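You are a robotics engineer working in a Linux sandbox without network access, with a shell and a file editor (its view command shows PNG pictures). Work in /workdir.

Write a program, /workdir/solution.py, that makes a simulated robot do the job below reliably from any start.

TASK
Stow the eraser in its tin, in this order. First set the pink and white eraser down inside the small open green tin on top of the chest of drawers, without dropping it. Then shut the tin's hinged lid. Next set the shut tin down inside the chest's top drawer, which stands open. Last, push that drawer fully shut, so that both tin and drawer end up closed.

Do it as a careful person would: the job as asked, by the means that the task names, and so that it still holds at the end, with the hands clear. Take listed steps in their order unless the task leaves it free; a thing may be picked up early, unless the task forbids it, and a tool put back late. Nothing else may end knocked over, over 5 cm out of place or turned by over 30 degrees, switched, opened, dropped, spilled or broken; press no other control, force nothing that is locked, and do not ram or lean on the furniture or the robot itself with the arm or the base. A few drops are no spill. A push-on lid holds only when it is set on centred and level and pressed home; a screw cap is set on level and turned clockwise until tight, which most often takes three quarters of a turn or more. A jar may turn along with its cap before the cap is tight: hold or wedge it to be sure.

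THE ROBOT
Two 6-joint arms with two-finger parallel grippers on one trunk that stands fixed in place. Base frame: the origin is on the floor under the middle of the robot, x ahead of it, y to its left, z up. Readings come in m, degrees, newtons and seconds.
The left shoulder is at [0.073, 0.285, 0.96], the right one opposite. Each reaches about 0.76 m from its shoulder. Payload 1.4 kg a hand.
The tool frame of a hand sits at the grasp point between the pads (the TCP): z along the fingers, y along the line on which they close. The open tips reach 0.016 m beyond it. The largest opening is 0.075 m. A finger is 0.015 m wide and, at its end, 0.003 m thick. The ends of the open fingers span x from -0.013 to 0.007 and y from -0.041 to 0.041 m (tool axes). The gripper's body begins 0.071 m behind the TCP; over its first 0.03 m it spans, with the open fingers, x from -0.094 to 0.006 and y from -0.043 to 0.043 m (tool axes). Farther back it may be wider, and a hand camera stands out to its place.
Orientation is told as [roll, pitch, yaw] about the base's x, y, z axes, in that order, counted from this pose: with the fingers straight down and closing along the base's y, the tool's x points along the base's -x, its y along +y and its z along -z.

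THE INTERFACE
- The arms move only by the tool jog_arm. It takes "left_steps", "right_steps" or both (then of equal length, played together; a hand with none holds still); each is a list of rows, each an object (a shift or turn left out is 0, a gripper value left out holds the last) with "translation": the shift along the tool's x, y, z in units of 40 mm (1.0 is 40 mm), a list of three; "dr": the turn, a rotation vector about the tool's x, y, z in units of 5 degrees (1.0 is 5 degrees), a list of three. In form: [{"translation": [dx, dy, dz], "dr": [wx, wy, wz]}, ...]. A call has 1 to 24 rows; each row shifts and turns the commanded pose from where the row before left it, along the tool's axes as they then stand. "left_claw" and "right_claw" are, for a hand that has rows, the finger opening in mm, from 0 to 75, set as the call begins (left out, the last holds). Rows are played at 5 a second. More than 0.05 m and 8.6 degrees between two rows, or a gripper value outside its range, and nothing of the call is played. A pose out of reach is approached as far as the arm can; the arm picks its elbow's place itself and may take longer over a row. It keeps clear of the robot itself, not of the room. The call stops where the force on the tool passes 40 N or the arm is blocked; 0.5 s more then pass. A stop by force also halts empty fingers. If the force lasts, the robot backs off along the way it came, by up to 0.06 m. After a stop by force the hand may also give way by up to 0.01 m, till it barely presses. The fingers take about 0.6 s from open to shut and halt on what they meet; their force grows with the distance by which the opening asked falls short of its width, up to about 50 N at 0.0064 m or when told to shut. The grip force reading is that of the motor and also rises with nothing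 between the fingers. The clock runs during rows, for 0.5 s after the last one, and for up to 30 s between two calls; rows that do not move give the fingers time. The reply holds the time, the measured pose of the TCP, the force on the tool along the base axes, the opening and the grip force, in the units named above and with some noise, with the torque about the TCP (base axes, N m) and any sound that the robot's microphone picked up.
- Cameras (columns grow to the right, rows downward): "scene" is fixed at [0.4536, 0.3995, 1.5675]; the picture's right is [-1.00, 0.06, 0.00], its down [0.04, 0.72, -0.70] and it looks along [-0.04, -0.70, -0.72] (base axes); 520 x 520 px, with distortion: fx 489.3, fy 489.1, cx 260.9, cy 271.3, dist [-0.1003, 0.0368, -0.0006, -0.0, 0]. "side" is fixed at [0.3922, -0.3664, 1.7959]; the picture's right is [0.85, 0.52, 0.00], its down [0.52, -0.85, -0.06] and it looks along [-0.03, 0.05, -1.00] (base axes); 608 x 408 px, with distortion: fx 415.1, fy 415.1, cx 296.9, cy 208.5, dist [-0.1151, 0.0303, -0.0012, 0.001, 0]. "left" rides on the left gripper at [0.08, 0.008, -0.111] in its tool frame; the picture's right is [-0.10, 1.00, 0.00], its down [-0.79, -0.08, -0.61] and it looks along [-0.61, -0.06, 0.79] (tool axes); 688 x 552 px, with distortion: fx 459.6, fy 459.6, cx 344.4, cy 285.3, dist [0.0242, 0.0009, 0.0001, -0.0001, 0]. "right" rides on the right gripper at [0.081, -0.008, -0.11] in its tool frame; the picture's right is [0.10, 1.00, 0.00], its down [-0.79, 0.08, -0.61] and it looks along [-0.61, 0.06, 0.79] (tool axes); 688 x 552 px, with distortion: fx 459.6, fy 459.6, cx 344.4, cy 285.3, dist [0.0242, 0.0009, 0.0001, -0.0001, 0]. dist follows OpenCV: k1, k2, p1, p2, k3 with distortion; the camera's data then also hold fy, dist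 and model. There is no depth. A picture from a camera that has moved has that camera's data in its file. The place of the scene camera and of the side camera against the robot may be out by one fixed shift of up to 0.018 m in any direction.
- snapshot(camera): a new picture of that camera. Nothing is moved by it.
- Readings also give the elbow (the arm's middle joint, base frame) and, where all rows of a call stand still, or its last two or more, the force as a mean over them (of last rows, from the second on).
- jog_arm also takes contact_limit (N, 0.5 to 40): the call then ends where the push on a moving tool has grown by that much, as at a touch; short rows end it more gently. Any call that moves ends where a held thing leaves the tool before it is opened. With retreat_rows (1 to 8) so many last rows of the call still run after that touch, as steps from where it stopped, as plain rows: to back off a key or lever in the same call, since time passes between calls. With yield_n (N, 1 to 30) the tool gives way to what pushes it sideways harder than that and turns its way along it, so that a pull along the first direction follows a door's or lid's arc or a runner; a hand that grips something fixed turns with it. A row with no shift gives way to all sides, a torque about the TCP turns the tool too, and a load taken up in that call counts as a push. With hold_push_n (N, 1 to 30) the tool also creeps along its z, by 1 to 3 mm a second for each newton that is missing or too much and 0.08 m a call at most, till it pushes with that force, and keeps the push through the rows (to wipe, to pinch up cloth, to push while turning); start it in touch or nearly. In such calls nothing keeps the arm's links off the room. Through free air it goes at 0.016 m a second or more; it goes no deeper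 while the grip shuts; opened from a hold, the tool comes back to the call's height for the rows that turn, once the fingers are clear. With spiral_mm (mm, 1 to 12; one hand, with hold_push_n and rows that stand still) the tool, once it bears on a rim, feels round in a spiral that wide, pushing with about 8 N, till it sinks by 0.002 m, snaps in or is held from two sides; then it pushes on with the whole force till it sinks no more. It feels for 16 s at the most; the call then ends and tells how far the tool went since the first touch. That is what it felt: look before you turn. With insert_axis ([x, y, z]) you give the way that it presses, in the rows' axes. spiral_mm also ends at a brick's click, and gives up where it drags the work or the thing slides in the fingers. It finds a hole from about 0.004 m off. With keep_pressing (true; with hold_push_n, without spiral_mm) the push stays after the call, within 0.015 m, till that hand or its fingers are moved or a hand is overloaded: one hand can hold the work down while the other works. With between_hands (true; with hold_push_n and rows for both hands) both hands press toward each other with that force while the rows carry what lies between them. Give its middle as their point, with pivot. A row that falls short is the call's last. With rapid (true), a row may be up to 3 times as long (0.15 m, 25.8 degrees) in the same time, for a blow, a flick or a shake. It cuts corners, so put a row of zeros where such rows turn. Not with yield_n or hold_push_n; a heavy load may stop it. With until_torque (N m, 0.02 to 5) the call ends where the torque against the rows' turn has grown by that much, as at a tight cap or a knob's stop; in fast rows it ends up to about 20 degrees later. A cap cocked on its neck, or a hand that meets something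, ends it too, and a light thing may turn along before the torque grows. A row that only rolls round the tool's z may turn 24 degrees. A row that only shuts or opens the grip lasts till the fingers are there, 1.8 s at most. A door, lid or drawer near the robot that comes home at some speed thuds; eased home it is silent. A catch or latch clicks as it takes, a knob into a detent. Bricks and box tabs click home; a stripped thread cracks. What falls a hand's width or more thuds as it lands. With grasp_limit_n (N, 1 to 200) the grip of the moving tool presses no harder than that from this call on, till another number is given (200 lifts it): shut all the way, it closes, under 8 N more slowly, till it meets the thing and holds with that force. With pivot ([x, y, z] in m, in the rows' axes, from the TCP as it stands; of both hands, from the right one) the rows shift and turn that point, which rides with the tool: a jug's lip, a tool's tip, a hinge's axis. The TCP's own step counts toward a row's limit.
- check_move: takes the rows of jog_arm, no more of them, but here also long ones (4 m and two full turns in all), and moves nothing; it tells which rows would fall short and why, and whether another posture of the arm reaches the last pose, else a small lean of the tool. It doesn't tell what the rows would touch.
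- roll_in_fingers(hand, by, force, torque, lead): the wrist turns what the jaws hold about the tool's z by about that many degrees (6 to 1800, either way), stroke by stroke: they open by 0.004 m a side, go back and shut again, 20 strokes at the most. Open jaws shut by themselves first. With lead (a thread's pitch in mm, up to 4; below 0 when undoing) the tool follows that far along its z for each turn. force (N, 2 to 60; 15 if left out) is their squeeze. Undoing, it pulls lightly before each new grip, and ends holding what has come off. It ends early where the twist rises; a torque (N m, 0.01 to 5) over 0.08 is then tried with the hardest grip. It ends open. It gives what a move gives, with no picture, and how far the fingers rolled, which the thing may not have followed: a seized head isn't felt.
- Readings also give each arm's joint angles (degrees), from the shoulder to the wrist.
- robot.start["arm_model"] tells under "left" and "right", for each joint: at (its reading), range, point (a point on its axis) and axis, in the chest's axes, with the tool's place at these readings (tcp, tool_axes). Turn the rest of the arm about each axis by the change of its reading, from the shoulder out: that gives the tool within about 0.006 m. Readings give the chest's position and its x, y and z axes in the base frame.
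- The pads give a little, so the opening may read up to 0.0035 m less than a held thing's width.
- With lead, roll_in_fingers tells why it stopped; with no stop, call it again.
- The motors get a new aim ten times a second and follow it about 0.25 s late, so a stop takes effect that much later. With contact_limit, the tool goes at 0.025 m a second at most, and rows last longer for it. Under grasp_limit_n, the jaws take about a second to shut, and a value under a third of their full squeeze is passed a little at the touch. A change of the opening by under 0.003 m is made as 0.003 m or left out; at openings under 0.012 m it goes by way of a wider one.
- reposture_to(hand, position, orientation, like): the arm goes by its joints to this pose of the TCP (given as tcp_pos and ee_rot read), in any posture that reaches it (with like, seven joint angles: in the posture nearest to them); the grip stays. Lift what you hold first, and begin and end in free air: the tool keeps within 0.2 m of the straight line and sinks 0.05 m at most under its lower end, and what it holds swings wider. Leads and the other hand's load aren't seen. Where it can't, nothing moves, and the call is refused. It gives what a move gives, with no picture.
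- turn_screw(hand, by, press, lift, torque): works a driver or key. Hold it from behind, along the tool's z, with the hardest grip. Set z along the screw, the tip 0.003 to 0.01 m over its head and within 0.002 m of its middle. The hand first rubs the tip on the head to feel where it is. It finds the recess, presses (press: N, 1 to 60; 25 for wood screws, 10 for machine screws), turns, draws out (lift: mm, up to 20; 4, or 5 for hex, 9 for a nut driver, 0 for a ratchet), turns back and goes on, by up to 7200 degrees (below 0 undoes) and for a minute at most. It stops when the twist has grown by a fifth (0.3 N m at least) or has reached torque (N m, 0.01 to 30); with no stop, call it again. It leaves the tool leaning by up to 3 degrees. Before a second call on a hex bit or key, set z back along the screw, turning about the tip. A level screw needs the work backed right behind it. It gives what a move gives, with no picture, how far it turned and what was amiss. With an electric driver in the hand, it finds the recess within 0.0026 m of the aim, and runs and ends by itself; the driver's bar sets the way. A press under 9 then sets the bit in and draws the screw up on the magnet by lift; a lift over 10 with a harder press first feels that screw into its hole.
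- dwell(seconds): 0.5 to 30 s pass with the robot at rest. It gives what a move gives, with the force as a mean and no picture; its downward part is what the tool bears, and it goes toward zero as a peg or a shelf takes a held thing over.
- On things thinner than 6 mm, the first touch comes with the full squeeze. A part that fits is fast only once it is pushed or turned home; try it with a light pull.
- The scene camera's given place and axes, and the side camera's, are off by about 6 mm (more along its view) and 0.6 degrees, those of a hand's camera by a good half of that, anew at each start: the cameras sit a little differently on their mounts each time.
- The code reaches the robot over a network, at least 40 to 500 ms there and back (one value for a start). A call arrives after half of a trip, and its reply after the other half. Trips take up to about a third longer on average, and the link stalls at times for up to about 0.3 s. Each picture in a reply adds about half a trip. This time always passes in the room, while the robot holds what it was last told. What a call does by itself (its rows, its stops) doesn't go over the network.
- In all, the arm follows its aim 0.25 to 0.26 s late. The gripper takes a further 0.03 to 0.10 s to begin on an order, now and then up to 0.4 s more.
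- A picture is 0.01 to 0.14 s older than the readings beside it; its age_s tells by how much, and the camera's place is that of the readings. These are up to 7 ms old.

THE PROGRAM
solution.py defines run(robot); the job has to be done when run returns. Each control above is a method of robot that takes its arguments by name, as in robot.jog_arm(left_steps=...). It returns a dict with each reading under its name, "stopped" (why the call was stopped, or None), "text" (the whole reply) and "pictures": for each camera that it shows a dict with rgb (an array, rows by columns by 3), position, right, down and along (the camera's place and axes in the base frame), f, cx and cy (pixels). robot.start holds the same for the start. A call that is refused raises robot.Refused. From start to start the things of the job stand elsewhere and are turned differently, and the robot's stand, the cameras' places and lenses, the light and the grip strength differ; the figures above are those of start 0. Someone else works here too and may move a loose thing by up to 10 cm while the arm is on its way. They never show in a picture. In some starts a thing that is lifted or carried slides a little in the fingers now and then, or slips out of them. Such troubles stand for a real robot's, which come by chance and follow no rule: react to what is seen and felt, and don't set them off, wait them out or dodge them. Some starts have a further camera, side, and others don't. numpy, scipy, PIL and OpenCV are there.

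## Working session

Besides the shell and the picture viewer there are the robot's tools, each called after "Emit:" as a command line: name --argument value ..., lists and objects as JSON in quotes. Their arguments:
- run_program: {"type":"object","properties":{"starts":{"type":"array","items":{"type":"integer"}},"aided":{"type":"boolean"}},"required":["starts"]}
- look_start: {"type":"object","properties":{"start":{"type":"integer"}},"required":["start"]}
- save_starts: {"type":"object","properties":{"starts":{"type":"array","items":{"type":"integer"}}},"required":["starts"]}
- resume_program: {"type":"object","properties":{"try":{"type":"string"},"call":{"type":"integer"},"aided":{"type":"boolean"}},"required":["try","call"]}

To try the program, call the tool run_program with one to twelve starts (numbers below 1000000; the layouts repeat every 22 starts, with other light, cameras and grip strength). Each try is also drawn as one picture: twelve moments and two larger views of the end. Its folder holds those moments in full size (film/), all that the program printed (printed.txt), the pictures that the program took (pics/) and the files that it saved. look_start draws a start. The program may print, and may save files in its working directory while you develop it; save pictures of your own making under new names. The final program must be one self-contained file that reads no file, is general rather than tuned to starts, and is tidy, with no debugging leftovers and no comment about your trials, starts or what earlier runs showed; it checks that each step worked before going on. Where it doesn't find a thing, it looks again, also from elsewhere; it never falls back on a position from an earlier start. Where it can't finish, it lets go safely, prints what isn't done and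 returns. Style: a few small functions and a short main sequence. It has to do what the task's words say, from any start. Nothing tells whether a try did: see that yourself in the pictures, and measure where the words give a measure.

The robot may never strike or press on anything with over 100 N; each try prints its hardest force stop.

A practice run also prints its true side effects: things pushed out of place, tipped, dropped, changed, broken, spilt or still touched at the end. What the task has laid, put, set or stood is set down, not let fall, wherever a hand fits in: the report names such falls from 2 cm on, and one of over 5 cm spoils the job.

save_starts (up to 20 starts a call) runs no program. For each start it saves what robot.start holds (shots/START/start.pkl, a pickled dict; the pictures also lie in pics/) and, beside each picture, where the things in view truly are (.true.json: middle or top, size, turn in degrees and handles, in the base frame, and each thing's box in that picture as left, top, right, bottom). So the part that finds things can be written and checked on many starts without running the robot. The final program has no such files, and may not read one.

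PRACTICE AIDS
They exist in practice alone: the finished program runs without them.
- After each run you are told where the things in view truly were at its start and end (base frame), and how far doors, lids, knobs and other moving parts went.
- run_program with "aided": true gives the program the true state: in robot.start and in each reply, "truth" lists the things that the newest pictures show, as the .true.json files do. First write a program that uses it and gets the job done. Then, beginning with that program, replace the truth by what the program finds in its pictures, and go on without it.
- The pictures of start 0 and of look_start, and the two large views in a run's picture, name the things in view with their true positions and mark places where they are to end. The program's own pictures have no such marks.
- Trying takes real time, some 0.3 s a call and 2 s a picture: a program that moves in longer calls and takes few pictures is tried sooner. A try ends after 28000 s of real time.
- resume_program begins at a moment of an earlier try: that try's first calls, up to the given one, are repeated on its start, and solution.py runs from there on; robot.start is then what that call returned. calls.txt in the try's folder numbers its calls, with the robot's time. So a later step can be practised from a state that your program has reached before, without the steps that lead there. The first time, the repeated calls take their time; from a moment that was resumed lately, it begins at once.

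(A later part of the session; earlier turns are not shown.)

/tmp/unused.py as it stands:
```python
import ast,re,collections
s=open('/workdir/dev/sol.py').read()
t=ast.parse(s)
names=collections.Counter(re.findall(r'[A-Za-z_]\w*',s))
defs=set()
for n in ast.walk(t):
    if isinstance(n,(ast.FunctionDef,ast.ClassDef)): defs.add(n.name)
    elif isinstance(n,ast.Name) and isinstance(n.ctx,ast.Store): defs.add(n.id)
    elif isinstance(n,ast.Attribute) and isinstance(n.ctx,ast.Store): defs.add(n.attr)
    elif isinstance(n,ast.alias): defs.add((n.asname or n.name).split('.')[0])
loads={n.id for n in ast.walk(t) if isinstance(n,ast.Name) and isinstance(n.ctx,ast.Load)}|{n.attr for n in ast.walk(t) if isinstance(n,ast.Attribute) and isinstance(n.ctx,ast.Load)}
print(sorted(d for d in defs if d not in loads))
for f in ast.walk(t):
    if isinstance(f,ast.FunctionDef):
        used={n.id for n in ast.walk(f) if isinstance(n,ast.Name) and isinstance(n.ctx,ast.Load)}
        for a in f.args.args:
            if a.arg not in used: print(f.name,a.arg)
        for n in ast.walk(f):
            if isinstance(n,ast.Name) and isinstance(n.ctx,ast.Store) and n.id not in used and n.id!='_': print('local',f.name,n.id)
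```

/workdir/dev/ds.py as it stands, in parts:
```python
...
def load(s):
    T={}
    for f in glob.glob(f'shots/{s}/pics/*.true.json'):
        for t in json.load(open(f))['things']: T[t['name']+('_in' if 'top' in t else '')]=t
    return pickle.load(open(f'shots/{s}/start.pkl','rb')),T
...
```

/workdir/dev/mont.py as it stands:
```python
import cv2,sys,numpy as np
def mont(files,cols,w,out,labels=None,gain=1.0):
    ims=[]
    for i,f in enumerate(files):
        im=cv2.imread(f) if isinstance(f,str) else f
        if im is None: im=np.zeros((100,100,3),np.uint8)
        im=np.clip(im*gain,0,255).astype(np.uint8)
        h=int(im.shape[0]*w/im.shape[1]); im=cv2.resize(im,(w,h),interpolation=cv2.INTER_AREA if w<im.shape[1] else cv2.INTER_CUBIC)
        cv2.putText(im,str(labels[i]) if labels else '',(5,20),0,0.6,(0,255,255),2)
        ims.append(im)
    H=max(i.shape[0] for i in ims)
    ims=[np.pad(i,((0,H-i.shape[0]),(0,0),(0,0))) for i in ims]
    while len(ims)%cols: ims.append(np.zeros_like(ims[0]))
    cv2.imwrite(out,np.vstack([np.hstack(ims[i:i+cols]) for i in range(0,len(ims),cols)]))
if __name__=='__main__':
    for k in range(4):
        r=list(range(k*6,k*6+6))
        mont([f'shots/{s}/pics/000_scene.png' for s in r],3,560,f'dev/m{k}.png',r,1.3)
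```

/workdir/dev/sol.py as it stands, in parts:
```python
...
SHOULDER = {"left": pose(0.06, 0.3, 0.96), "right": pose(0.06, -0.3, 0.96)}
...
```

```bash
cd /workdir; export OMP_NUM_THREADS=1; cp -r src dev/src_035; cat dev/ds.py | head -30; python - <<'E'
import sys; sys.path.insert(0,'dev')
import ds, numpy as np
from sol import *
np.set_printoptions(precision=3,suppress=True,linewidth=200)
for s in range(22):
    d,T=ds.load(s)
    out=[]
    for k in ('eraser','mint tin'):
        c=np.array(T[k]['centre'])
        out.append((k,c,T[k]['yaw'],min(round(float(np.linalg.norm(c-SHOULDER[h][:3,3])),3) for h in SHOULDER)))
    print(s,*out)
E
```

```text
import sys,pickle,json,glob; sys.path.insert(0,'dev')
from mont import mont
from base import *
def load(s):
    T={}
    for f in glob.glob(f'shots/{s}/pics/*.true.json'):
        for t in json.load(open(f))['things']: T[t['name']+('_in' if 'top' in t else '')]=t
    return pickle.load(open(f'shots/{s}/start.pkl','rb')),T
def chestframe(T):
    ax=np.array(T['top chest drawer']['axis']);H=np.mean(T['top chest drawer']['handles'],0);H[2]=0
    yaw=np.round(np.degrees(np.arctan2(-ax[1],-ax[0])));return H,Rz(yaw)
def project(p,X):
    d=np.asarray(X)-p['position'];z=d@p['along'];x=d@p['right']/z;y=d@p['down']/z
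    k1,k2,p1,p2,k3=p['dist'];r=x*x+y*y;g=1+r*(k1+r*k2)
    return np.stack([p['cx']+p['f']*(x*g+2*p1*x*y+p2*(r+2*x*x)),p['cy']+p['fy']*(y*g+p1*(r+2*y*y)+2*p2*x*y)],-1)
0 ('eraser', array([ 0.369, -0.628,  0.806]), 113.0, 0.476) ('mint tin', array([ 0.468, -0.501,  0.813]), 4.0, 0.478)
1 ('eraser', array([ 0.622, -0.345,  0.806]), -56.0, 0.584) ('mint tin', array([ 0.533, -0.24 ,  0.813]), 166.0, 0.499)
2 ('eraser', array([ 0.368, -0.706,  0.806]), 171.0, 0.532) ('mint tin', array([ 0.429, -0.55 ,  0.813]), -19.0, 0.469)
3 ('eraser', array([ 0.405, -0.48 ,  0.806]), 80.0, 0.418) ('mint tin', array([ 0.449, -0.35 ,  0.813]), 141.0, 0.419)
4 ('eraser', array([ 0.464, -0.478,  0.806]), 16.0, 0.468) ('mint tin', array([ 0.578, -0.429,  0.813]), -40.0, 0.554)
5 ('eraser', array([ 0.272, -0.674,  0.806]), -82.0, 0.457) ('mint tin', array([ 0.233, -0.501,  0.813]), 70.0, 0.303)
6 ('eraser', array([ 0.354, -0.647,  0.806]), -16.0, 0.48) ('mint tin', array([ 0.491, -0.533,  0.813]), 129.0, 0.512)
7 ('eraser', array([ 0.621, -0.328,  0.806]), -126.0, 0.582) ('mint tin', array([ 0.517, -0.232,  0.813]), -3.0, 0.485)
8 ('eraser', array([ 0.539, -0.257,  0.806]), 49.0, 0.505) ('mint tin', array([ 0.533, -0.143,  0.813]), 163.0, 0.52)
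9 ('eraser', array([ 0.313, -0.6  ,  0.806]), -100.0, 0.422) ('mint tin', array([ 0.411, -0.373,  0.813]), -116.0, 0.387)
10 ('eraser', array([ 0.525, -0.379,  0.806]), 107.0, 0.496) ('mint tin', array([ 0.548, -0.201,  0.813]), 10.0, 0.519)
11 ('eraser', array([ 0.28 , -0.628,  0.806]), -147.0, 0.424) ('mint tin', array([ 0.487, -0.489,  0.813]), 164.0, 0.49)
12 ('eraser', array([ 0.547, -0.576,  0.806]), 68.0, 0.581) ('mint tin', array([ 0.515, -0.475,  0.813]), -78.0, 0.509)
13 ('eraser', array([ 0.342, -0.583,  0.806]), 43.0, 0.428) ('mint tin', array([ 0.448, -0.613,  0.813]), 85.0, 0.52)
14 ('eraser', array([0.844, 0.062, 0.806]), -11.0, 0.834) ('mint tin', array([0.747, 0.209, 0.813]), 68.0, 0.708)
15 ('eraser', array([ 0.522, -0.379,  0.806]), 88.0, 0.493) ('mint tin', array([ 0.519, -0.184,  0.813]), 163.0, 0.496)
16 ('eraser', array([ 0.438, -0.57 ,  0.806]), -35.0, 0.489) ('mint tin', array([ 0.451, -0.431,  0.813]), 64.0, 0.438)
17 ('eraser', array([ 0.534, -0.393,  0.806]), 107.0, 0.507) ('mint tin', array([ 0.545, -0.156,  0.813]), 10.0, 0.527)
18 ('eraser', array([ 0.276, -0.527,  0.806]), 75.0, 0.349) ('mint tin', array([ 0.38 , -0.479,  0.813]), -108.0, 0.395)
19 ('eraser', array([ 0.423, -0.593,  0.806]), 20.0, 0.491) ('mint tin', array([ 0.395, -0.414,  0.813]), -113.0, 0.383)
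20 ('eraser', array([ 0.346, -0.651,  0.806]), -96.0, 0.478) ('mint tin', array([ 0.486, -0.568,  0.813]), 49.0, 0.524)
21 ('eraser', array([0.847, 0.019, 0.806]), 55.0, 0.85) ('mint tin', array([0.752, 0.019, 0.813]), 54.0, 0.761)
```

Emit:
look_start --start 14

```text
clock: 0.0
left_tcp_pos: [0.28, 0.279, 1.0057]
left_ee_rot: [0.2, -0.2, 0.1]
left_ft_force: [-0.5, 0.1, -0.1]
left_torque: [0.03, -0.01, -0.04]
left_gripper_width: 0.075
left_grip_force: 0.0
left_joint angles: [4.6, -1.5, 0.0, 100.2, 81.1, 90.3, 4.7]
left_elbow: [0.0729, 0.2991, 1.224]
right_tcp_pos: [0.2718, 0.0108, 0.9847]
right_ee_rot: [0.5, 0.1, 0.2]
right_ft_force: [0.4, 0.3, -0.3]
right_torque: [0.03, -0.01, 0.04]
right_gripper_width: 0.075
right_grip_force: 0.0
right_joint angles: [50.3, 29.9, 0.0, 65.6, 84.2, 89.5, 50.1]
right_elbow: [0.1571, -0.1829, 1.189]
chest position: [0.0, 0.0001, 0.9599]
chest axes: [[1.0, 0.0002, 0.0], [-0.0002, 1.0, 0.0], [0.0, 0.0, 1.0]]
pictures: runs/036_start14/pics/000_scene.png, runs/036_start14/pics/000_right.png, runs/036_start14/pics/000_left.png, runs/036_start14/pics/000_side.png
```

View /workdir/runs/036_start14/pics/000_side.png

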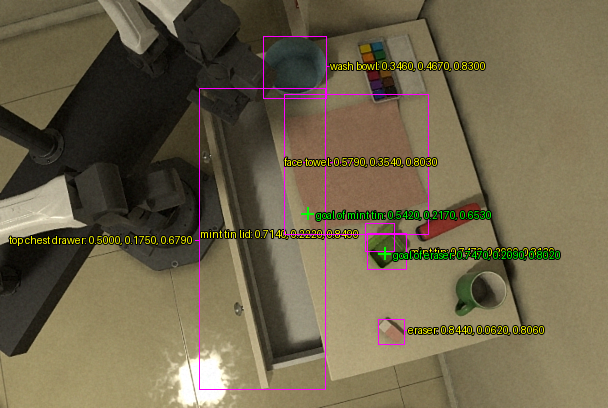

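View /workdir/runs/036_start14/pics/000_scene.png

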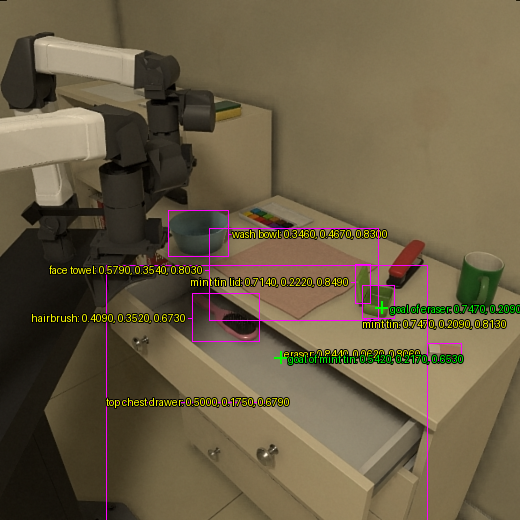

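```bash
cd /workdir; export OMP_NUM_THREADS=1; bash dev/mk.sh; cp dev/sol.py solution.py; awk 'length>120' solution.py; python /tmp/unused.py; md5sum solution.py; wc -l solution.py; grep -n "open(\|truth\|pickle\|print(" solution.py; cat src/b_vision.py
```

```text
['_', '__getitem__', '__init__']
5cd568f517e561f725e515d6b0c33324  solution.py
1376 solution.py
1355:            print("Trying again:", trouble)
1374:            print("Not done:", ", ".join(words for _, words in STEPS[index:]))
1376:    print("Done: the eraser is in the shut tin, and the tin in the shut drawer.")

# ---------------------------------------------------------------- pictures

class Picture:
    """A picture with its lens, its camera's stated frame and believed place, and a map of each thing's colour."""

    def __init__(self, camera, data):
        self.camera = camera
        self.frame = np.vstack([np.c_[data["right"], data["down"], data["along"], data["position"]], [0, 0, 0, 1]])
        self.place = self.frame
        self.focal = np.array([data["f"], data.get("fy", data["f"])])
        self.middle = np.array([data["cx"], data["cy"]])
        self.dist = np.array(data.get("dist", np.zeros(5)), float)
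        self.rgb = cv2.GaussianBlur(data["rgb"].astype(np.float32), (0, 0), 0.8)
        self.size = np.array(self.rgb.shape[1::-1])
        self.clear = np.ones(self.rgb.shape[:2], np.float32)
        self.colour = colour_maps(cv2.GaussianBlur(self.rgb, (0, 0), 0.8))

    def pixels(self, points):
        """Pixels of points given in the camera's frame."""
        x, y = (points[:, :2] / points[:, 2:].clip(0.01)).clip(-2, 2).T
        k1, k2, p1, p2 = self.dist[:4]
        r = x * x + y * y
        gain = 1 + r * (k1 + r * k2)
        return self.middle + self.focal * np.stack([x * gain + 2 * p1 * x * y + p2 * (r + 2 * x * x),
                                                    y * gain + 2 * p2 * x * y + p1 * (r + 2 * y * y)], axis=1)

    def point_at(self, camera, pixel, height):
        """Where the ray of a pixel comes down to a height, seen from this pose of the camera."""
        flat = cv2.undistortPoints(np.reshape((pixel - self.middle) / self.focal, (1, 1, 2)), np.eye(3), self.dist)
        ray = camera[:3, :3] @ np.r_[flat.ravel(), 1]
        return camera[:3, 3] + ray * (height - camera[2, 3]) / min(ray[2], -0.05)


def colour_maps(rgb):
    """How well each pixel fits each thing, judged against the wood: the commonest bright colour that is not pink."""
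    red, green, blue = np.moveaxis(rgb + 4, -1, 0)
    b, light = np.log(blue / green), rgb.mean(axis=-1)
    a = np.log(red / green) + 0.22 * b
    bright = light >= np.percentile(light, 55)
    counts, a_bins, b_bins = np.histogram2d(a[bright], b[bright], (35, 45), [(-0.2, 0.15), (-0.5, -0.05)],
                                            weights=np.exp(-10 * a[bright]))
    i, j = np.unravel_index(cv2.GaussianBlur(counts, (0, 0), 1.5).argmax(), counts.shape)
    a, b = a - float(a_bins[i] + 0.005), b - float(b_bins[j] + 0.005)
    lime, crimson = ramp(1.1 * a - b, -0.06, 0.02), ramp(a, 0.35, 0.55)
    return {"tin": ramp(-a, 0.1, 0.26) * lime,
            "mug": ramp(-a, 0.15, 0.35) * ramp(-b, 0.05, 0.2) * (1 - 0.55 * lime),
            "bowl": ramp(-a, 0.1, 0.2) * ramp(b, 0, 0.1),
            "stapler": crimson,
            "eraser": ramp(a, 0.05, 0.13) * ramp(b, -0.3, -0.2) * (1 - crimson),
            "finger": -np.log(light + 5),
            "chest": np.log(((red + green) / 2 - blue).clip(0) + 0.1 * light + 4)}


def sample(image, pixels, outside=None):
    x, y = (np.atleast_2d(values).copy() for values in np.moveaxis(np.float32(np.atleast_2d(pixels)), -1, 0))
    border = cv2.BORDER_REPLICATE if outside is None else cv2.BORDER_CONSTANT
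    return cv2.remap(image, x, y, cv2.INTER_LINEAR, None, border, outside or 0)


def paint(image, pixels, value):
    cv2.fillConvexPoly(image, cv2.convexHull(np.int32(pixels * 8)), value, cv2.LINE_8, 3)


def chest_edges(eye, count):
    """Edges of the shut chest seen from a point in its frame: (1 if on the drawer else 0, points, way to the wood)."""
    depth, width, thickness = 2 * CHEST_TOP.half
    (outer, _, _), (inner, _, top) = DRAWER_FRONT.low, DRAWER_FRONT.high
    across = np.outer(np.linspace(-0.48, 0.48, count), [0, width, 0])
    along = np.outer(np.linspace(0.03, 0.97, count // 2), [depth, 0, 0])
    return [(0, across - [0, 0, thickness * (eye[0] < 0)], (1, 0, 0)),
            (0, across[::3] + [depth, 0, 0], (-1, 0, 0)),
            (0, along - [0, width / 2, thickness * (eye[1] < -width / 2)], (0, 1, 0)),
            (0, along + [0, width / 2, -thickness * (eye[1] > width / 2)], (0, -1, 0)),
            (1, across + [inner, 0, top], (-1, 0, 0)),
            (1, across[::2] + [outer, 0, top], (1, 0, 0))]


# The chest is sought on a ground plan: its cell size, its cells a side, the rim kept round the search, and its middle.
CELL, PLAN, RIM, PLAN_MIDDLE = 0.005, 440, 120, np.array([0.45, 0.0, CHEST_HEIGHT])


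def wood_slope(picture, height):
    """How steeply the picture turns to wood along x and y of the ground plan, at this height above the chest's top."""
    cells = np.mgrid[:PLAN, :PLAN].reshape(2, -1).T - PLAN / 2
    points = PLAN_MIDDLE + np.c_[CELL * cells, np.full(len(cells), height)]
    pixels = picture.pixels(carry(inv(picture.place), points)).reshape(PLAN, PLAN, 2)
    wood = cv2.GaussianBlur(sample(picture.colour["chest"], pixels), (0, 0), 0.8)
    woody = ramp(cv2.dilate(wood, np.ones((5, 5))) - np.percentile(picture.colour["chest"], 80), -0.9, -0.3)
    rays = picture.place[:3, 3] - points
    crossing = points + rays * (PLATFORM.high[2] - points[:, 2:]) / rays[:, 2:]
    free = PLATFORM.distance(crossing).reshape(PLAN, PLAN) > 0.03
    return np.float32(np.gradient(wood) * woody * free * sample(picture.clear, pixels, 0))


def edge_votes(pictures, turn, slope):
    """For each place of a chest turned like this, how well its top's and its shut drawer's edges show."""
    size = PLAN - 2 * RIM
    votes = np.zeros((2, size, size), np.float32)
    for picture in pictures:
        for part, points, way in chest_edges(carry(turn.T, picture.place[:3, 3] - PLAN_MIDDLE), 60):
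            dx, dy = slope(picture, points[0, 2])
            x, y, _ = map(float, carry(turn, way))
            edge = np.tanh(11 * (x * dx + y * dy - np.abs(y * dx - x * dy)).clip(0))
            for i, j in np.rint(carry(turn, points)[:, :2] / CELL).astype(int) + RIM:
                votes[part] += edge[i:i + size, j:j + size]
    return votes


def find_chest(pictures, yaws):
    """The chest's pose and its drawer's opening at which the most of its edges show in these pictures."""
    slope, best, state = functools.lru_cache(None)(wood_slope), 50, None
    for yaw in yaws:
        turn = pose(yaw=yaw)
        top, drawer = edge_votes(pictures, turn, slope)
        for opening in np.arange(0.1, 0.28, CELL):
            total = top + np.roll(drawer, np.rint(opening * turn[:2, 0] / CELL).astype(int), axis=(0, 1))
            _, score, _, (j, i) = cv2.minMaxLoc(total)
            if score > best:
                place = PLAN_MIDDLE + CELL * np.array([i + RIM - PLAN / 2, j + RIM - PLAN / 2, 0])
                best, state = score, np.r_[place, 0, 0, yaw, opening]
    if state is None:
        raise Trouble("the chest is not to be seen")
    return state
```

Emit:
run_program --starts '[256,257,258,259,260,261,262,263,264,265,266,267]'

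```text
start 256: the program ran to its end; ended at 78 s after 39 calls; force stops 0; side effects: none; picture: runs/037_start256/film.png
truly, at the start (base frame, m): eraser middle [0.844, 0.062, 0.806], turned -11.0 degrees; mint tin top [0.747, 0.209, 0.802], turned 78.0 degrees; mint tin lid middle [0.714, 0.222, 0.849], turned to 105.0 degrees (shut 0.0, open 105.0); mint tin middle [0.747, 0.209, 0.813], turned 68.0 degrees; top chest drawer inside top [0.542, 0.217, 0.653], turned -45.0 degrees; top chest drawer middle [0.5, 0.175, 0.679], slid to 0.17 (shut 0.0, open 0.343); wash bowl middle [0.346, 0.467, 0.83], turned -135.0 degrees; face towel middle [0.579, 0.354, 0.803], its own corners [[0.574, 0.559, 0.803], [0.383, 0.358, 0.806], [0.583, 0.157, 0.803], [0.774, 0.363, 0.803]], 100% lying open; hairbrush middle [0.409, 0.352, 0.673], turned -45.0 degrees
truly, at the end (base frame, m): eraser middle [0.844, 0.062, 0.806], turned -11.0 degrees; mint tin top [0.747, 0.209, 0.802], turned 78.0 degrees; mint tin lid middle [0.714, 0.222, 0.849], turned to 105.0 degrees (shut 0.0, open 105.0); mint tin middle [0.747, 0.209, 0.813], turned 68.0 degrees; top chest drawer middle [0.5, 0.175, 0.679], slid to 0.17 (shut 0.0, open 0.343); face towel middle [0.579, 0.354, 0.803], its own corners [[0.574, 0.559, 0.803], [0.383, 0.358, 0.806], [0.583, 0.157, 0.803], [0.774, 0.363, 0.803]], 100% lying open; stapler arm middle [0.834, 0.338, 0.841], turned to -0.0 degrees (shut 0.0, open 9.0); stapler middle [0.834, 0.34, 0.816], turned -125.0 degrees
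truly, parts that move: mint tin lid turns from 0 (shut) to 105 (open) degrees: 105 at the start, 105 to 105 on the way, 105 at the end; top chest drawer slides from 0 (shut) to 343 (open) mm: 170 at the start, 170 to 170 on the way, 170 at the end; stapler arm turns from 0 (shut) to 9 (open) degrees: -0 at the start, -0 to -0 on the way, -0 at the end; second chest drawer slides from 0 (shut) to 343 (open) mm: 0 at the start, 0 to 0 on the way, 0 at the end
Trying again: the arm finds no way to grip the eraser
Trying again: the arm finds no way to grip the eraser
Trying again: the arm finds no way to grip the eraser
Trying again: the arm finds no way to grip the eraser
Trying again: the arm finds no way to grip the eraser
Trying again: the arm finds no way to grip the eraser
Trying again: the arm finds no way to grip the eraser
Trying again: the arm finds no way to grip the eraser
Not done: set the eraser down in the tin, shut the lid, set the tin down in the drawer, push the drawer shut

start 257: the program ran to its end; ended at 238 s after 110 calls; force stops 0; side effects: none; picture: runs/037_start257/film.png
truly, at the start (base frame, m): eraser middle [0.522, -0.379, 0.806], turned 88.0 degrees; mint tin top [0.519, -0.184, 0.802], turned 173.0 degrees; mint tin lid middle [0.508, -0.219, 0.849], turned to 105.0 degrees (shut 0.0, open 105.0); mint tin middle [0.519, -0.184, 0.813], turned 163.0 degrees; top chest drawer inside top [0.537, -0.03, 0.653], turned -90.0 degrees; top chest drawer middle [0.477, -0.03, 0.679], slid to 0.17 (shut 0.0, open 0.343); wash bowl middle [0.575, 0.285, 0.83], turned 180.0 degrees; hairbrush middle [0.538, 0.16, 0.673], turned -90.0 degrees; face towel middle [0.66, 0.04, 0.803], its own corners [[0.801, 0.188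, 0.803], [0.524, 0.182, 0.806], [0.523, -0.101, 0.803], [0.804, -0.091, 0.803]], 100% lying open
truly, at the end (base frame, m): eraser middle [0.596, -0.129, 0.663], turned -89.0 degrees; mint tin lid middle [0.595, -0.128, 0.683], turned to -0.0 degrees (shut 0.0, open 105.0); mint tin middle [0.595, -0.128, 0.666], turned 91.0 degrees; top chest drawer middle [0.647, -0.03, 0.679], slid to -0.0 (shut 0.0, open 0.343); face towel middle [0.66, 0.04, 0.803], its own corners [[0.801, 0.188, 0.803], [0.524, 0.182, 0.806], [0.523, -0.101, 0.803], [0.804, -0.091, 0.803]], 100% lying open; wash bowl middle [0.575, 0.285, 0.83], turned 180.0 degrees; hairbrush middle [0.709, 0.16, 0.673], turned -90.0 degrees; stapler middle [0.83, -0.15, 0.816], turned -170.0 degrees; second chest drawer middle [0.647, -0.03, 0.515], slid to 0.0 (shut 0.0, open 0.343); stapler arm middle [0.829, -0.151, 0.841], turned to -0.0 degrees (shut 0.0, open 9.0)
truly, parts that move: mint tin lid turns from 0 (shut) to 105 (open) degrees: 105 at the start, -0 to 105 on the way, -0 at the end; top chest drawer slides from 0 (shut) to 343 (open) mm: 170 at the start, 0 to 170 on the way, -0 at the end; stapler arm turns from 0 (shut) to 9 (open) degrees: -0 at the start, -0 to -0 on the way, -0 at the end; second chest drawer slides from 0 (shut) to 343 (open) mm: 0 at the start, 0 to 0 on the way, 0 at the end; third chest drawer slides from 0 (shut) to 343 (open) mm: 0 at the start, 0 to 0 on the way, 0 at the end
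Done: the eraser is in the shut tin, and the tin in the shut drawer.

start 258: the program ran to its end; ended at 283 s after 110 calls; force stops 0; side effects: none; picture: runs/037_start258/film.png
truly, at the start (base frame, m): eraser middle [0.438, -0.57, 0.806], turned -35.0 degrees; mint tin top [0.451, -0.431, 0.802], turned 74.0 degrees; mint tin lid middle [0.419, -0.416, 0.849], turned to 105.0 degrees (shut 0.0, open 105.0); mint tin middle [0.451, -0.431, 0.813], turned 64.0 degrees; top chest drawer inside top [0.5, -0.26, 0.653], turned -135.0 degrees; top chest drawer middle [0.458, -0.217, 0.679], slid to 0.17 (shut 0.0, open 0.343); mug middle [0.502, -0.672, 0.847], turned 165.0 degrees
truly, at the end (base frame, m): eraser middle [0.504, -0.335, 0.663], turned -133.0 degrees; mint tin top [0.505, -0.335, 0.654], turned 56.0 degrees; mint tin lid middle [0.505, -0.335, 0.683], turned to -0.0 degrees (shut 0.0, open 105.0); mint tin middle [0.505, -0.335, 0.666], turned 46.0 degrees; top chest drawer middle [0.578, -0.337, 0.679], slid to -0.0 (shut 0.0, open 0.343); face towel middle [0.636, -0.296, 0.803], its own corners [[0.841, -0.292, 0.803], [0.64, -0.1, 0.806], [0.44, -0.3, 0.803], [0.646, -0.491, 0.803]], 100% lying open; wash bowl middle [0.75, -0.064, 0.83], turned 135.0 degrees; hairbrush middle [0.756, -0.247, 0.673], turned -135.0 degrees; second chest drawer middle [0.577, -0.337, 0.515], slid to 0.0 (shut 0.0, open 0.343); stapler middle [0.622, -0.552, 0.816], turned 145.0 degrees; stapler arm middle [0.621, -0.551, 0.841], turned to -0.0 degrees (shut 0.0, open 9.0)
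truly, parts that move: mint tin lid turns from 0 (shut) to 105 (open) degrees: 105 at the start, -0 to 105 on the way, -0 at the end; top chest drawer slides from 0 (shut) to 343 (open) mm: 170 at the start, 0 to 170 on the way, -0 at the end; stapler arm turns from 0 (shut) to 9 (open) degrees: -0 at the start, -0 to -0 on the way, -0 at the end; second chest drawer slides from 0 (shut) to 343 (open) mm: 0 at the start, 0 to 0 on the way, 0 at the end; third chest drawer slides from 0 (shut) to 343 (open) mm: 0 at the start, 0 to 0 on the way, 0 at the end
Done: the eraser is in the shut tin, and the tin in the shut drawer.

start 259: the program ran to its end; ended at 231 s after 102 calls; force stops 0; side effects: none; picture: runs/037_start259/film.png
truly, at the start (base frame, m): eraser middle [0.534, -0.393, 0.806], turned 107.0 degrees; mint tin top [0.545, -0.156, 0.802], turned 20.0 degrees; mint tin lid middle [0.539, -0.121, 0.849], turned to 105.0 degrees (shut 0.0, open 105.0); mint tin middle [0.545, -0.156, 0.813], turned 10.0 degrees; top chest drawer inside top [0.537, -0.03, 0.653], turned -90.0 degrees; top chest drawer middle [0.477, -0.03, 0.679], slid to 0.17 (shut 0.0, open 0.343); wash bowl middle [0.575, 0.285, 0.83], turned 180.0 degrees; hairbrush middle [0.538, 0.16, 0.673], turned -90.0 degrees; face towel middle [0.66, 0.04, 0.803], its own corners [[0.801, 0.188, 0.803], [0.524, 0.182, 0.806], [0.523, -0.101, 0.803], [0.804, -0.091, 0.803]], 100% lying open
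truly, at the end (base frame, m): eraser middle [0.596, -0.131, 0.663], turned -91.0 degrees; mint tin lid middle [0.597, -0.131, 0.683], turned to -0.0 degrees (shut 0.0, open 105.0); mint tin middle [0.597, -0.131, 0.666], turned 90.0 degrees; top chest drawer middle [0.647, -0.03, 0.679], slid to -0.0 (shut 0.0, open 0.343); face towel middle [0.66, 0.04, 0.803], its own corners [[0.801, 0.188, 0.803], [0.524, 0.182, 0.806], [0.523, -0.101, 0.803], [0.804, -0.091, 0.803]], 100% lying open; wash bowl middle [0.575, 0.285, 0.83], turned 180.0 degrees; hairbrush middle [0.709, 0.16, 0.673], turned -90.0 degrees; stapler middle [0.83, -0.15, 0.816], turned -170.0 degrees; second chest drawer middle [0.647, -0.03, 0.515], slid to 0.0 (shut 0.0, open 0.343); stapler arm middle [0.829, -0.151, 0.841], turned to -0.0 degrees (shut 0.0, open 9.0)
truly, parts that move: mint tin lid turns from 0 (shut) to 105 (open) degrees: 105 at the start, -0 to 105 on the way, -0 at the end; top chest drawer slides from 0 (shut) to 343 (open) mm: 170 at the start, 0 to 170 on the way, -0 at the end; stapler arm turns from 0 (shut) to 9 (open) degrees: -0 at the start, -0 to -0 on the way, -0 at the end; second chest drawer slides from 0 (shut) to 343 (open) mm: 0 at the start, 0 to 0 on the way, 0 at the end; third chest drawer slides from 0 (shut) to 343 (open) mm: 0 at the start, 0 to 0 on the way, 0 at the end
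Done: the eraser is in the shut tin, and the tin in the shut drawer.

start 260: the program ran to its end; ended at 261 s after 116 calls; force stops 0; side effects: none; picture: runs/037_start260/film.png
truly, at the start (base frame, m): eraser middle [0.276, -0.527, 0.806], turned 75.0 degrees; mint tin top [0.38, -0.479, 0.802], turned -98.0 degrees; mint tin lid middle [0.415, -0.491, 0.849], turned to 105.0 degrees (shut 0.0, open 105.0); mint tin middle [0.38, -0.479, 0.813], turned -108.0 degrees; top chest drawer inside top [0.5, -0.33, 0.653], turned -135.0 degrees; top chest drawer middle [0.458, -0.288, 0.679], slid to 0.17 (shut 0.0, open 0.343); face towel middle [0.636, -0.367, 0.803], its own corners [[0.841, -0.362, 0.803], [0.64, -0.171, 0.806], [0.44, -0.371, 0.803], [0.646, -0.562, 0.803]], 100% lying open
truly, at the end (base frame, m): eraser middle [0.504, -0.406, 0.663], turned -135.0 degrees; mint tin lid middle [0.504, -0.406, 0.683], turned to -0.0 degrees (shut 0.0, open 105.0); mint tin middle [0.504, -0.406, 0.666], turned 44.0 degrees; top chest drawer middle [0.578, -0.408, 0.679], slid to -0.0 (shut 0.0, open 0.343); face towel middle [0.636, -0.367, 0.803], its own corners [[0.841, -0.362, 0.803], [0.64, -0.171, 0.806], [0.44, -0.371, 0.803], [0.646, -0.562, 0.803]], 100% lying open; wash bowl middle [0.75, -0.134, 0.83], turned 135.0 degrees; hairbrush middle [0.756, -0.317, 0.673], turned -135.0 degrees; stapler middle [0.622, -0.622, 0.816], turned 145.0 degrees; second chest drawer middle [0.577, -0.408, 0.515], slid to 0.0 (shut 0.0, open 0.343); stapler arm middle [0.621, -0.621, 0.841], turned to -0.0 degrees (shut 0.0, open 9.0)
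truly, parts that move: mint tin lid turns from 0 (shut) to 105 (open) degrees: 105 at the start, -0 to 105 on the way, -0 at the end; top chest drawer slides from 0 (shut) to 343 (open) mm: 170 at the start, 0 to 170 on the way, -0 at the end; stapler arm turns from 0 (shut) to 9 (open) degrees: -0 at the start, -0 to -0 on the way, -0 at the end; second chest drawer slides from 0 (shut) to 343 (open) mm: 0 at the start, 0 to 0 on the way, 0 at the end; third chest drawer slides from 0 (shut) to 343 (open) mm: 0 at the start, 0 to 0 on the way, 0 at the end
Trying again: the eraser is not where it was
Done: the eraser is in the shut tin, and the tin in the shut drawer.

start 261: the program ran to its end; ended at 261 s after 103 calls; force stops 0; side effects: none; picture: runs/037_start261/film.png
truly, at the start (base frame, m): eraser middle [0.423, -0.593, 0.806], turned 20.0 degrees; mint tin top [0.395, -0.414, 0.802], turned -103.0 degrees; mint tin lid middle [0.429, -0.427, 0.849], turned to 105.0 degrees (shut 0.0, open 105.0); mint tin middle [0.395, -0.414, 0.813], turned -113.0 degrees; top chest drawer inside top [0.5, -0.26, 0.653], turned -135.0 degrees; top chest drawer middle [0.458, -0.217, 0.679], slid to 0.17 (shut 0.0, open 0.343); mug middle [0.502, -0.672, 0.847], turned 165.0 degrees; stapler arm middle [0.621, -0.551, 0.841], turned to -0.0 degrees (shut 0.0, open 9.0); stapler middle [0.622, -0.552, 0.816], turned 145.0 degrees; face towel middle [0.636, -0.296, 0.803], its own corners [[0.841, -0.292, 0.803], [0.64, -0.1, 0.806], [0.44, -0.3, 0.803], [0.646, -0.491, 0.803]], 100% lying open
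truly, at the end (base frame, m): eraser middle [0.502, -0.336, 0.663], turned 45.0 degrees; mint tin top [0.501, -0.337, 0.654], turned -125.0 degrees; mint tin lid middle [0.501, -0.337, 0.683], turned to -0.0 degrees (shut 0.0, open 105.0); mint tin middle [0.501, -0.337, 0.666], turned -135.0 degrees; top chest drawer middle [0.578, -0.337, 0.679], slid to -0.0 (shut 0.0, open 0.343); face towel middle [0.636, -0.296, 0.803], its own corners [[0.841, -0.292, 0.803], [0.64, -0.1, 0.806], [0.44, -0.3, 0.803], [0.646, -0.491, 0.803]], 100% lying open; wash bowl middle [0.75, -0.064, 0.83], turned 135.0 degrees; hairbrush middle [0.756, -0.247, 0.673], turned -135.0 degrees; stapler middle [0.622, -0.552, 0.816], turned 145.0 degrees; second chest drawer middle [0.577, -0.337, 0.515], slid to 0.0 (shut 0.0, open 0.343); stapler arm middle [0.621, -0.551, 0.841], turned to -0.0 degrees (shut 0.0, open 9.0)
truly, parts that move: mint tin lid turns from 0 (shut) to 105 (open) degrees: 105 at the start, -0 to 105 on the way, -0 at the end; top chest drawer slides from 0 (shut) to 343 (open) mm: 170 at the start, 0 to 170 on the way, -0 at the end; stapler arm turns from 0 (shut) to 9 (open) degrees: -0 at the start, -0 to -0 on the way, -0 at the end; second chest drawer slides from 0 (shut) to 343 (open) mm: 0 at the start, 0 to 0 on the way, 0 at the end; third chest drawer slides from 0 (shut) to 343 (open) mm: 0 at the start, 0 to 0 on the way, 0 at the end
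Done: the eraser is in the shut tin, and the tin in the shut drawer.

start 262: the program ran to its end; ended at 216 s after 103 calls; force stops 0; side effects: none; picture: runs/037_start262/film.png
truly, at the start (base frame, m): eraser middle [0.346, -0.651, 0.806], turned -96.0 degrees; mint tin top [0.486, -0.568, 0.802], turned 59.0 degrees; mint tin lid middle [0.459, -0.544, 0.849], turned to 105.0 degrees (shut 0.0, open 105.0); mint tin middle [0.486, -0.568, 0.813], turned 49.0 degrees; top chest drawer inside top [0.571, -0.401, 0.653], turned -135.0 degrees; top chest drawer middle [0.528, -0.359, 0.679], slid to 0.17 (shut 0.0, open 0.343)
truly, at the end (base frame, m): eraser middle [0.54, -0.514, 0.663], turned -135.0 degrees; mint tin top [0.543, -0.516, 0.654], turned 55.0 degrees; mint tin lid middle [0.543, -0.516, 0.683], turned to -0.0 degrees (shut 0.0, open 105.0); mint tin middle [0.543, -0.516, 0.666], turned 45.0 degrees; top chest drawer middle [0.649, -0.479, 0.679], slid to -0.0 (shut 0.0, open 0.343); face towel middle [0.707, -0.438, 0.803], its own corners [[0.912, -0.433, 0.803], [0.711, -0.241, 0.806], [0.51, -0.441, 0.803], [0.716, -0.633, 0.803]], 100% lying open; wash bowl middle [0.82, -0.205, 0.83], turned 135.0 degrees; hairbrush middle [0.827, -0.388, 0.673], turned -135.0 degrees; stapler middle [0.693, -0.693, 0.816], turned 145.0 degrees; second chest drawer middle [0.648, -0.478, 0.515], slid to 0.0 (shut 0.0, open 0.343); stapler arm middle [0.692, -0.692, 0.841], turned to -0.0 degrees (shut 0.0, open 9.0)
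truly, parts that move: mint tin lid turns from 0 (shut) to 105 (open) degrees: 105 at the start, -0 to 105 on the way, -0 at the end; top chest drawer slides from 0 (shut) to 343 (open) mm: 170 at the start, 0 to 170 on the way, -0 at the end; stapler arm turns from 0 (shut) to 9 (open) degrees: -0 at the start, -0 to -0 on the way, -0 at the end; second chest drawer slides from 0 (shut) to 343 (open) mm: 0 at the start, 0 to 0 on the way, 0 at the end; third chest drawer slides from 0 (shut) to 343 (open) mm: 0 at the start, 0 to 0 on the way, 0 at the end
Done: the eraser is in the shut tin, and the tin in the shut drawer.

start 263: the program ran to its end; ended at 196 s after 122 calls; force stops 0; side effects: none; picture: runs/037_start263/film.png
truly, at the start (base frame, m): eraser middle [0.847, 0.018, 0.806], turned 55.0 degrees; mint tin top [0.752, 0.019, 0.802], turned 64.0 degrees; mint tin lid middle [0.723, 0.04, 0.849], turned to 105.0 degrees (shut 0.0, open 105.0); mint tin middle [0.752, 0.019, 0.813], turned 54.0 degrees; top chest drawer inside top [0.613, 0.146, 0.653], turned -45.0 degrees; top chest drawer middle [0.571, 0.104, 0.679], slid to 0.17 (shut 0.0, open 0.343); wash bowl middle [0.417, 0.396, 0.83], turned -135.0 degrees; hairbrush middle [0.479, 0.282, 0.673], turned -45.0 degrees; face towel middle [0.65, 0.283, 0.803], its own corners [[0.645, 0.488, 0.803], [0.453, 0.287, 0.806], [0.653, 0.086, 0.803], [0.845, 0.292, 0.803]], 100% lying open
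truly, at the end (base frame, m): eraser middle [0.847, 0.018, 0.806], turned 55.0 degrees; mint tin top [0.752, 0.019, 0.802], turned 64.0 degrees; mint tin lid middle [0.723, 0.04, 0.849], turned to 105.0 degrees (shut 0.0, open 105.0); mint tin middle [0.752, 0.019, 0.813], turned 54.0 degrees; top chest drawer middle [0.571, 0.104, 0.679], slid to 0.17 (shut 0.0, open 0.343); face towel middle [0.65, 0.283, 0.803], its own corners [[0.645, 0.488, 0.803], [0.453, 0.287, 0.806], [0.653, 0.086, 0.803], [0.845, 0.292, 0.803]], 100% lying open
truly, parts that move: mint tin lid turns from 0 (shut) to 105 (open) degrees: 105 at the start, 105 to 105 on the way, 105 at the end; top chest drawer slides from 0 (shut) to 343 (open) mm: 170 at the start, 170 to 170 on the way, 170 at the end; stapler arm turns from 0 (shut) to 9 (open) degrees: -0 at the start, -0 to -0 on the way, -0 at the end
Trying again: the tin is not to be seen
Trying again: the arm finds no way to grip the eraser
Trying again: the arm finds no way to grip the eraser
Trying again: the arm finds no way to grip the eraser
Trying again: the arm finds no way to grip the eraser
Trying again: the arm finds no way to grip the eraser
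Trying again: the arm finds no way to grip the eraser
Trying again: the arm finds no way to grip the eraser
Trying again: the arm finds no way to grip the eraser
Not done: set the eraser down in the tin, shut the lid, set the tin down in the drawer, push the drawer shut

start 264: the program ran to its end; ended at 241 s after 106 calls; force stops 0; side effects: none; picture: runs/037_start264/film.png
truly, at the start (base frame, m): eraser middle [0.369, -0.628, 0.806], turned 113.0 degrees; mint tin top [0.468, -0.501, 0.802], turned 14.0 degrees; mint tin lid middle [0.465, -0.465, 0.849], turned to 105.0 degrees (shut 0.0, open 105.0); mint tin middle [0.468, -0.501, 0.813], turned 4.0 degrees; top chest drawer inside top [0.5, -0.26, 0.653], turned -135.0 degrees; top chest drawer middle [0.458, -0.217, 0.679], slid to 0.17 (shut 0.0, open 0.343)
truly, at the end (base frame, m): eraser middle [0.47, -0.373, 0.663], turned -137.0 degrees; mint tin top [0.468, -0.375, 0.654], turned 55.0 degrees; mint tin lid middle [0.468, -0.375, 0.683], turned to -0.0 degrees (shut 0.0, open 105.0); mint tin middle [0.468, -0.375, 0.666], turned 45.0 degrees; top chest drawer middle [0.578, -0.337, 0.679], slid to -0.0 (shut 0.0, open 0.343); face towel middle [0.636, -0.296, 0.803], its own corners [[0.841, -0.292, 0.803], [0.64, -0.1, 0.806], [0.44, -0.3, 0.803], [0.646, -0.491, 0.803]], 100% lying open; wash bowl middle [0.75, -0.064, 0.83], turned 135.0 degrees; hairbrush middle [0.756, -0.247, 0.673], turned -135.0 degrees; stapler middle [0.622, -0.552, 0.816], turned 145.0 degrees; second chest drawer middle [0.577, -0.337, 0.515], slid to 0.0 (shut 0.0, open 0.343); stapler arm middle [0.621, -0.551, 0.841], turned to -0.0 degrees (shut 0.0, open 9.0)
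truly, parts that move: mint tin lid turns from 0 (shut) to 105 (open) degrees: 105 at the start, -0 to 105 on the way, -0 at the end; top chest drawer slides from 0 (shut) to 343 (open) mm: 170 at the start, 0 to 170 on the way, -0 at the end; stapler arm turns from 0 (shut) to 9 (open) degrees: -0 at the start, -0 to -0 on the way, -0 at the end; second chest drawer slides from 0 (shut) to 343 (open) mm: 0 at the start, 0 to 0 on the way, 0 at the end; third chest drawer slides from 0 (shut) to 343 (open) mm: 0 at the start, 0 to 0 on the way, 0 at the end
Done: the eraser is in the shut tin, and the tin in the shut drawer.

start 265: the program ran to its end; ended at 245 s after 104 calls; force stops 0; side effects: none; picture: runs/037_start265/film.png
truly, at the start (base frame, m): eraser middle [0.622, -0.345, 0.806], turned -56.0 degrees; mint tin top [0.533, -0.24, 0.802], turned 176.0 degrees; mint tin lid middle [0.524, -0.275, 0.849], turned to 105.0 degrees (shut 0.0, open 105.0); mint tin middle [0.533, -0.24, 0.813], turned 166.0 degrees; top chest drawer inside top [0.537, -0.03, 0.653], turned -90.0 degrees; top chest drawer middle [0.477, -0.03, 0.679], slid to 0.17 (shut 0.0, open 0.343); wash bowl middle [0.575, 0.285, 0.83], turned 180.0 degrees; hairbrush middle [0.538, 0.16, 0.673], turned -90.0 degrees; face towel middle [0.66, 0.04, 0.803], its own corners [[0.801, 0.188, 0.803], [0.524, 0.182, 0.806], [0.523, -0.101, 0.803], [0.804, -0.091, 0.803]], 100% lying open
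truly, at the end (base frame, m): eraser middle [0.597, -0.13, 0.663], turned -89.0 degrees; mint tin top [0.598, -0.128, 0.654], turned 100.0 degrees; mint tin lid middle [0.598, -0.128, 0.683], turned to -0.0 degrees (shut 0.0, open 105.0); mint tin middle [0.598, -0.128, 0.666], turned 90.0 degrees; top chest drawer middle [0.647, -0.03, 0.679], slid to -0.0 (shut 0.0, open 0.343); face towel middle [0.66, 0.04, 0.803], its own corners [[0.801, 0.188, 0.803], [0.524, 0.182, 0.806], [0.523, -0.101, 0.803], [0.804, -0.091, 0.803]], 100% lying open; wash bowl middle [0.575, 0.285, 0.83], turned 180.0 degrees; hairbrush middle [0.709, 0.16, 0.673], turned -90.0 degrees; stapler middle [0.83, -0.15, 0.816], turned -170.0 degrees; second chest drawer middle [0.647, -0.03, 0.515], slid to 0.0 (shut 0.0, open 0.343); stapler arm middle [0.829, -0.151, 0.841], turned to -0.0 degrees (shut 0.0, open 9.0); sponge middle [0.791, 0.447, 1.066]
truly, parts that move: mint tin lid turns from 0 (shut) to 105 (open) degrees: 105 at the start, -0 to 105 on the way, -0 at the end; top chest drawer slides from 0 (shut) to 343 (open) mm: 170 at the start, 0 to 170 on the way, -0 at the end; stapler arm turns from 0 (shut) to 9 (open) degrees: -0 at the start, -0 to -0 on the way, -0 at the end; second chest drawer slides from 0 (shut) to 343 (open) mm: 0 at the start, 0 to 0 on the way, 0 at the end
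Done: the eraser is in the shut tin, and the tin in the shut drawer.

start 266: the program ran to its end; ended at 214 s after 103 calls; force stops 0; side effects: none; picture: runs/037_start266/film.png
truly, at the start (base frame, m): eraser middle [0.368, -0.706, 0.806], turned 171.0 degrees; mint tin top [0.429, -0.55, 0.802], turned -9.0 degrees; mint tin lid middle [0.44, -0.516, 0.849], turned to 105.0 degrees (shut 0.0, open 105.0); mint tin middle [0.429, -0.55, 0.813], turned -19.0 degrees; top chest drawer inside top [0.5, -0.33, 0.653], turned -135.0 degrees; top chest drawer middle [0.458, -0.288, 0.679], slid to 0.17 (shut 0.0, open 0.343); mug middle [0.502, -0.742, 0.847], turned 165.0 degrees
truly, at the end (base frame, m): eraser middle [0.463, -0.446, 0.663], turned -136.0 degrees; mint tin lid middle [0.466, -0.443, 0.683], turned to -0.0 degrees (shut 0.0, open 105.0); mint tin middle [0.466, -0.443, 0.666], turned 45.0 degrees; top chest drawer middle [0.578, -0.408, 0.679], slid to -0.0 (shut 0.0, open 0.343); face towel middle [0.636, -0.367, 0.803], its own corners [[0.841, -0.362, 0.803], [0.64, -0.171, 0.806], [0.44, -0.371, 0.803], [0.646, -0.562, 0.803]], 100% lying open; wash bowl middle [0.75, -0.134, 0.83], turned 135.0 degrees; hairbrush middle [0.756, -0.318, 0.673], turned -135.0 degrees; stapler middle [0.622, -0.622, 0.816], turned 145.0 degrees; second chest drawer middle [0.577, -0.408, 0.515], slid to 0.0 (shut 0.0, open 0.343); stapler arm middle [0.621, -0.621, 0.841], turned to -0.0 degrees (shut 0.0, open 9.0)
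truly, parts that move: mint tin lid turns from 0 (shut) to 105 (open) degrees: 105 at the start, -0 to 105 on the way, -0 at the end; top chest drawer slides from 0 (shut) to 343 (open) mm: 170 at the start, -0 to 170 on the way, -0 at the end; stapler arm turns from 0 (shut) to 9 (open) degrees: -0 at the start, -0 to -0 on the way, -0 at the end; second chest drawer slides from 0 (shut) to 343 (open) mm: 0 at the start, 0 to 0 on the way, 0 at the end; third chest drawer slides from 0 (shut) to 343 (open) mm: 0 at the start, 0 to 0 on the way, 0 at the end
Done: the eraser is in the shut tin, and the tin in the shut drawer.

start 267: the program ran to its end; ended at 228 s after 103 calls; force stops 0; side effects: none; picture: runs/037_start267/film.png
truly, at the start (base frame, m): eraser middle [0.405, -0.48, 0.806], turned 80.0 degrees; mint tin top [0.449, -0.35, 0.802], turned 151.0 degrees; mint tin lid middle [0.427, -0.378, 0.849], turned to 105.0 degrees (shut 0.0, open 105.0); mint tin middle [0.449, -0.35, 0.813], turned 141.0 degrees; top chest drawer middle [0.528, -0.147, 0.679], slid to 0.17 (shut 0.0, open 0.343); mug middle [0.573, -0.601, 0.847], turned 165.0 degrees; stapler arm middle [0.692, -0.48, 0.841], turned to -0.0 degrees (shut 0.0, open 9.0); stapler middle [0.693, -0.481, 0.816], turned 145.0 degrees
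truly, at the end (base frame, m): eraser middle [0.538, -0.301, 0.663], turned -135.0 degrees; mint tin top [0.539, -0.301, 0.654], turned -125.0 degrees; mint tin lid middle [0.539, -0.301, 0.683], turned to -0.0 degrees (shut 0.0, open 105.0); mint tin middle [0.539, -0.301, 0.666], turned -135.0 degrees; top chest drawer middle [0.649, -0.267, 0.679], slid to -0.0 (shut 0.0, open 0.343); face towel middle [0.707, -0.226, 0.803], its own corners [[0.912, -0.221, 0.803], [0.711, -0.029, 0.806], [0.51, -0.229, 0.803], [0.716, -0.421, 0.803]], 100% lying open; wash bowl middle [0.82, 0.007, 0.83], turned 135.0 degrees; hairbrush middle [0.827, -0.176, 0.673], turned -135.0 degrees; stapler middle [0.693, -0.481, 0.816], turned 145.0 degrees; second chest drawer middle [0.648, -0.266, 0.515], slid to 0.0 (shut 0.0, open 0.343); stapler arm middle [0.692, -0.48, 0.841], turned to -0.0 degrees (shut 0.0, open 9.0)
truly, parts that move: mint tin lid turns from 0 (shut) to 105 (open) degrees: 105 at the start, -0 to 105 on the way, -0 at the end; top chest drawer slides from 0 (shut) to 343 (open) mm: 170 at the start, -0 to 170 on the way, -0 at the end; stapler arm turns from 0 (shut) to 9 (open) degrees: -0 at the start, -0 to -0 on the way, -0 at the end; second chest drawer slides from 0 (shut) to 343 (open) mm: 0 at the start, 0 to 0 on the way, 0 at the end
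Done: the eraser is in the shut tin, and the tin in the shut drawer.
```

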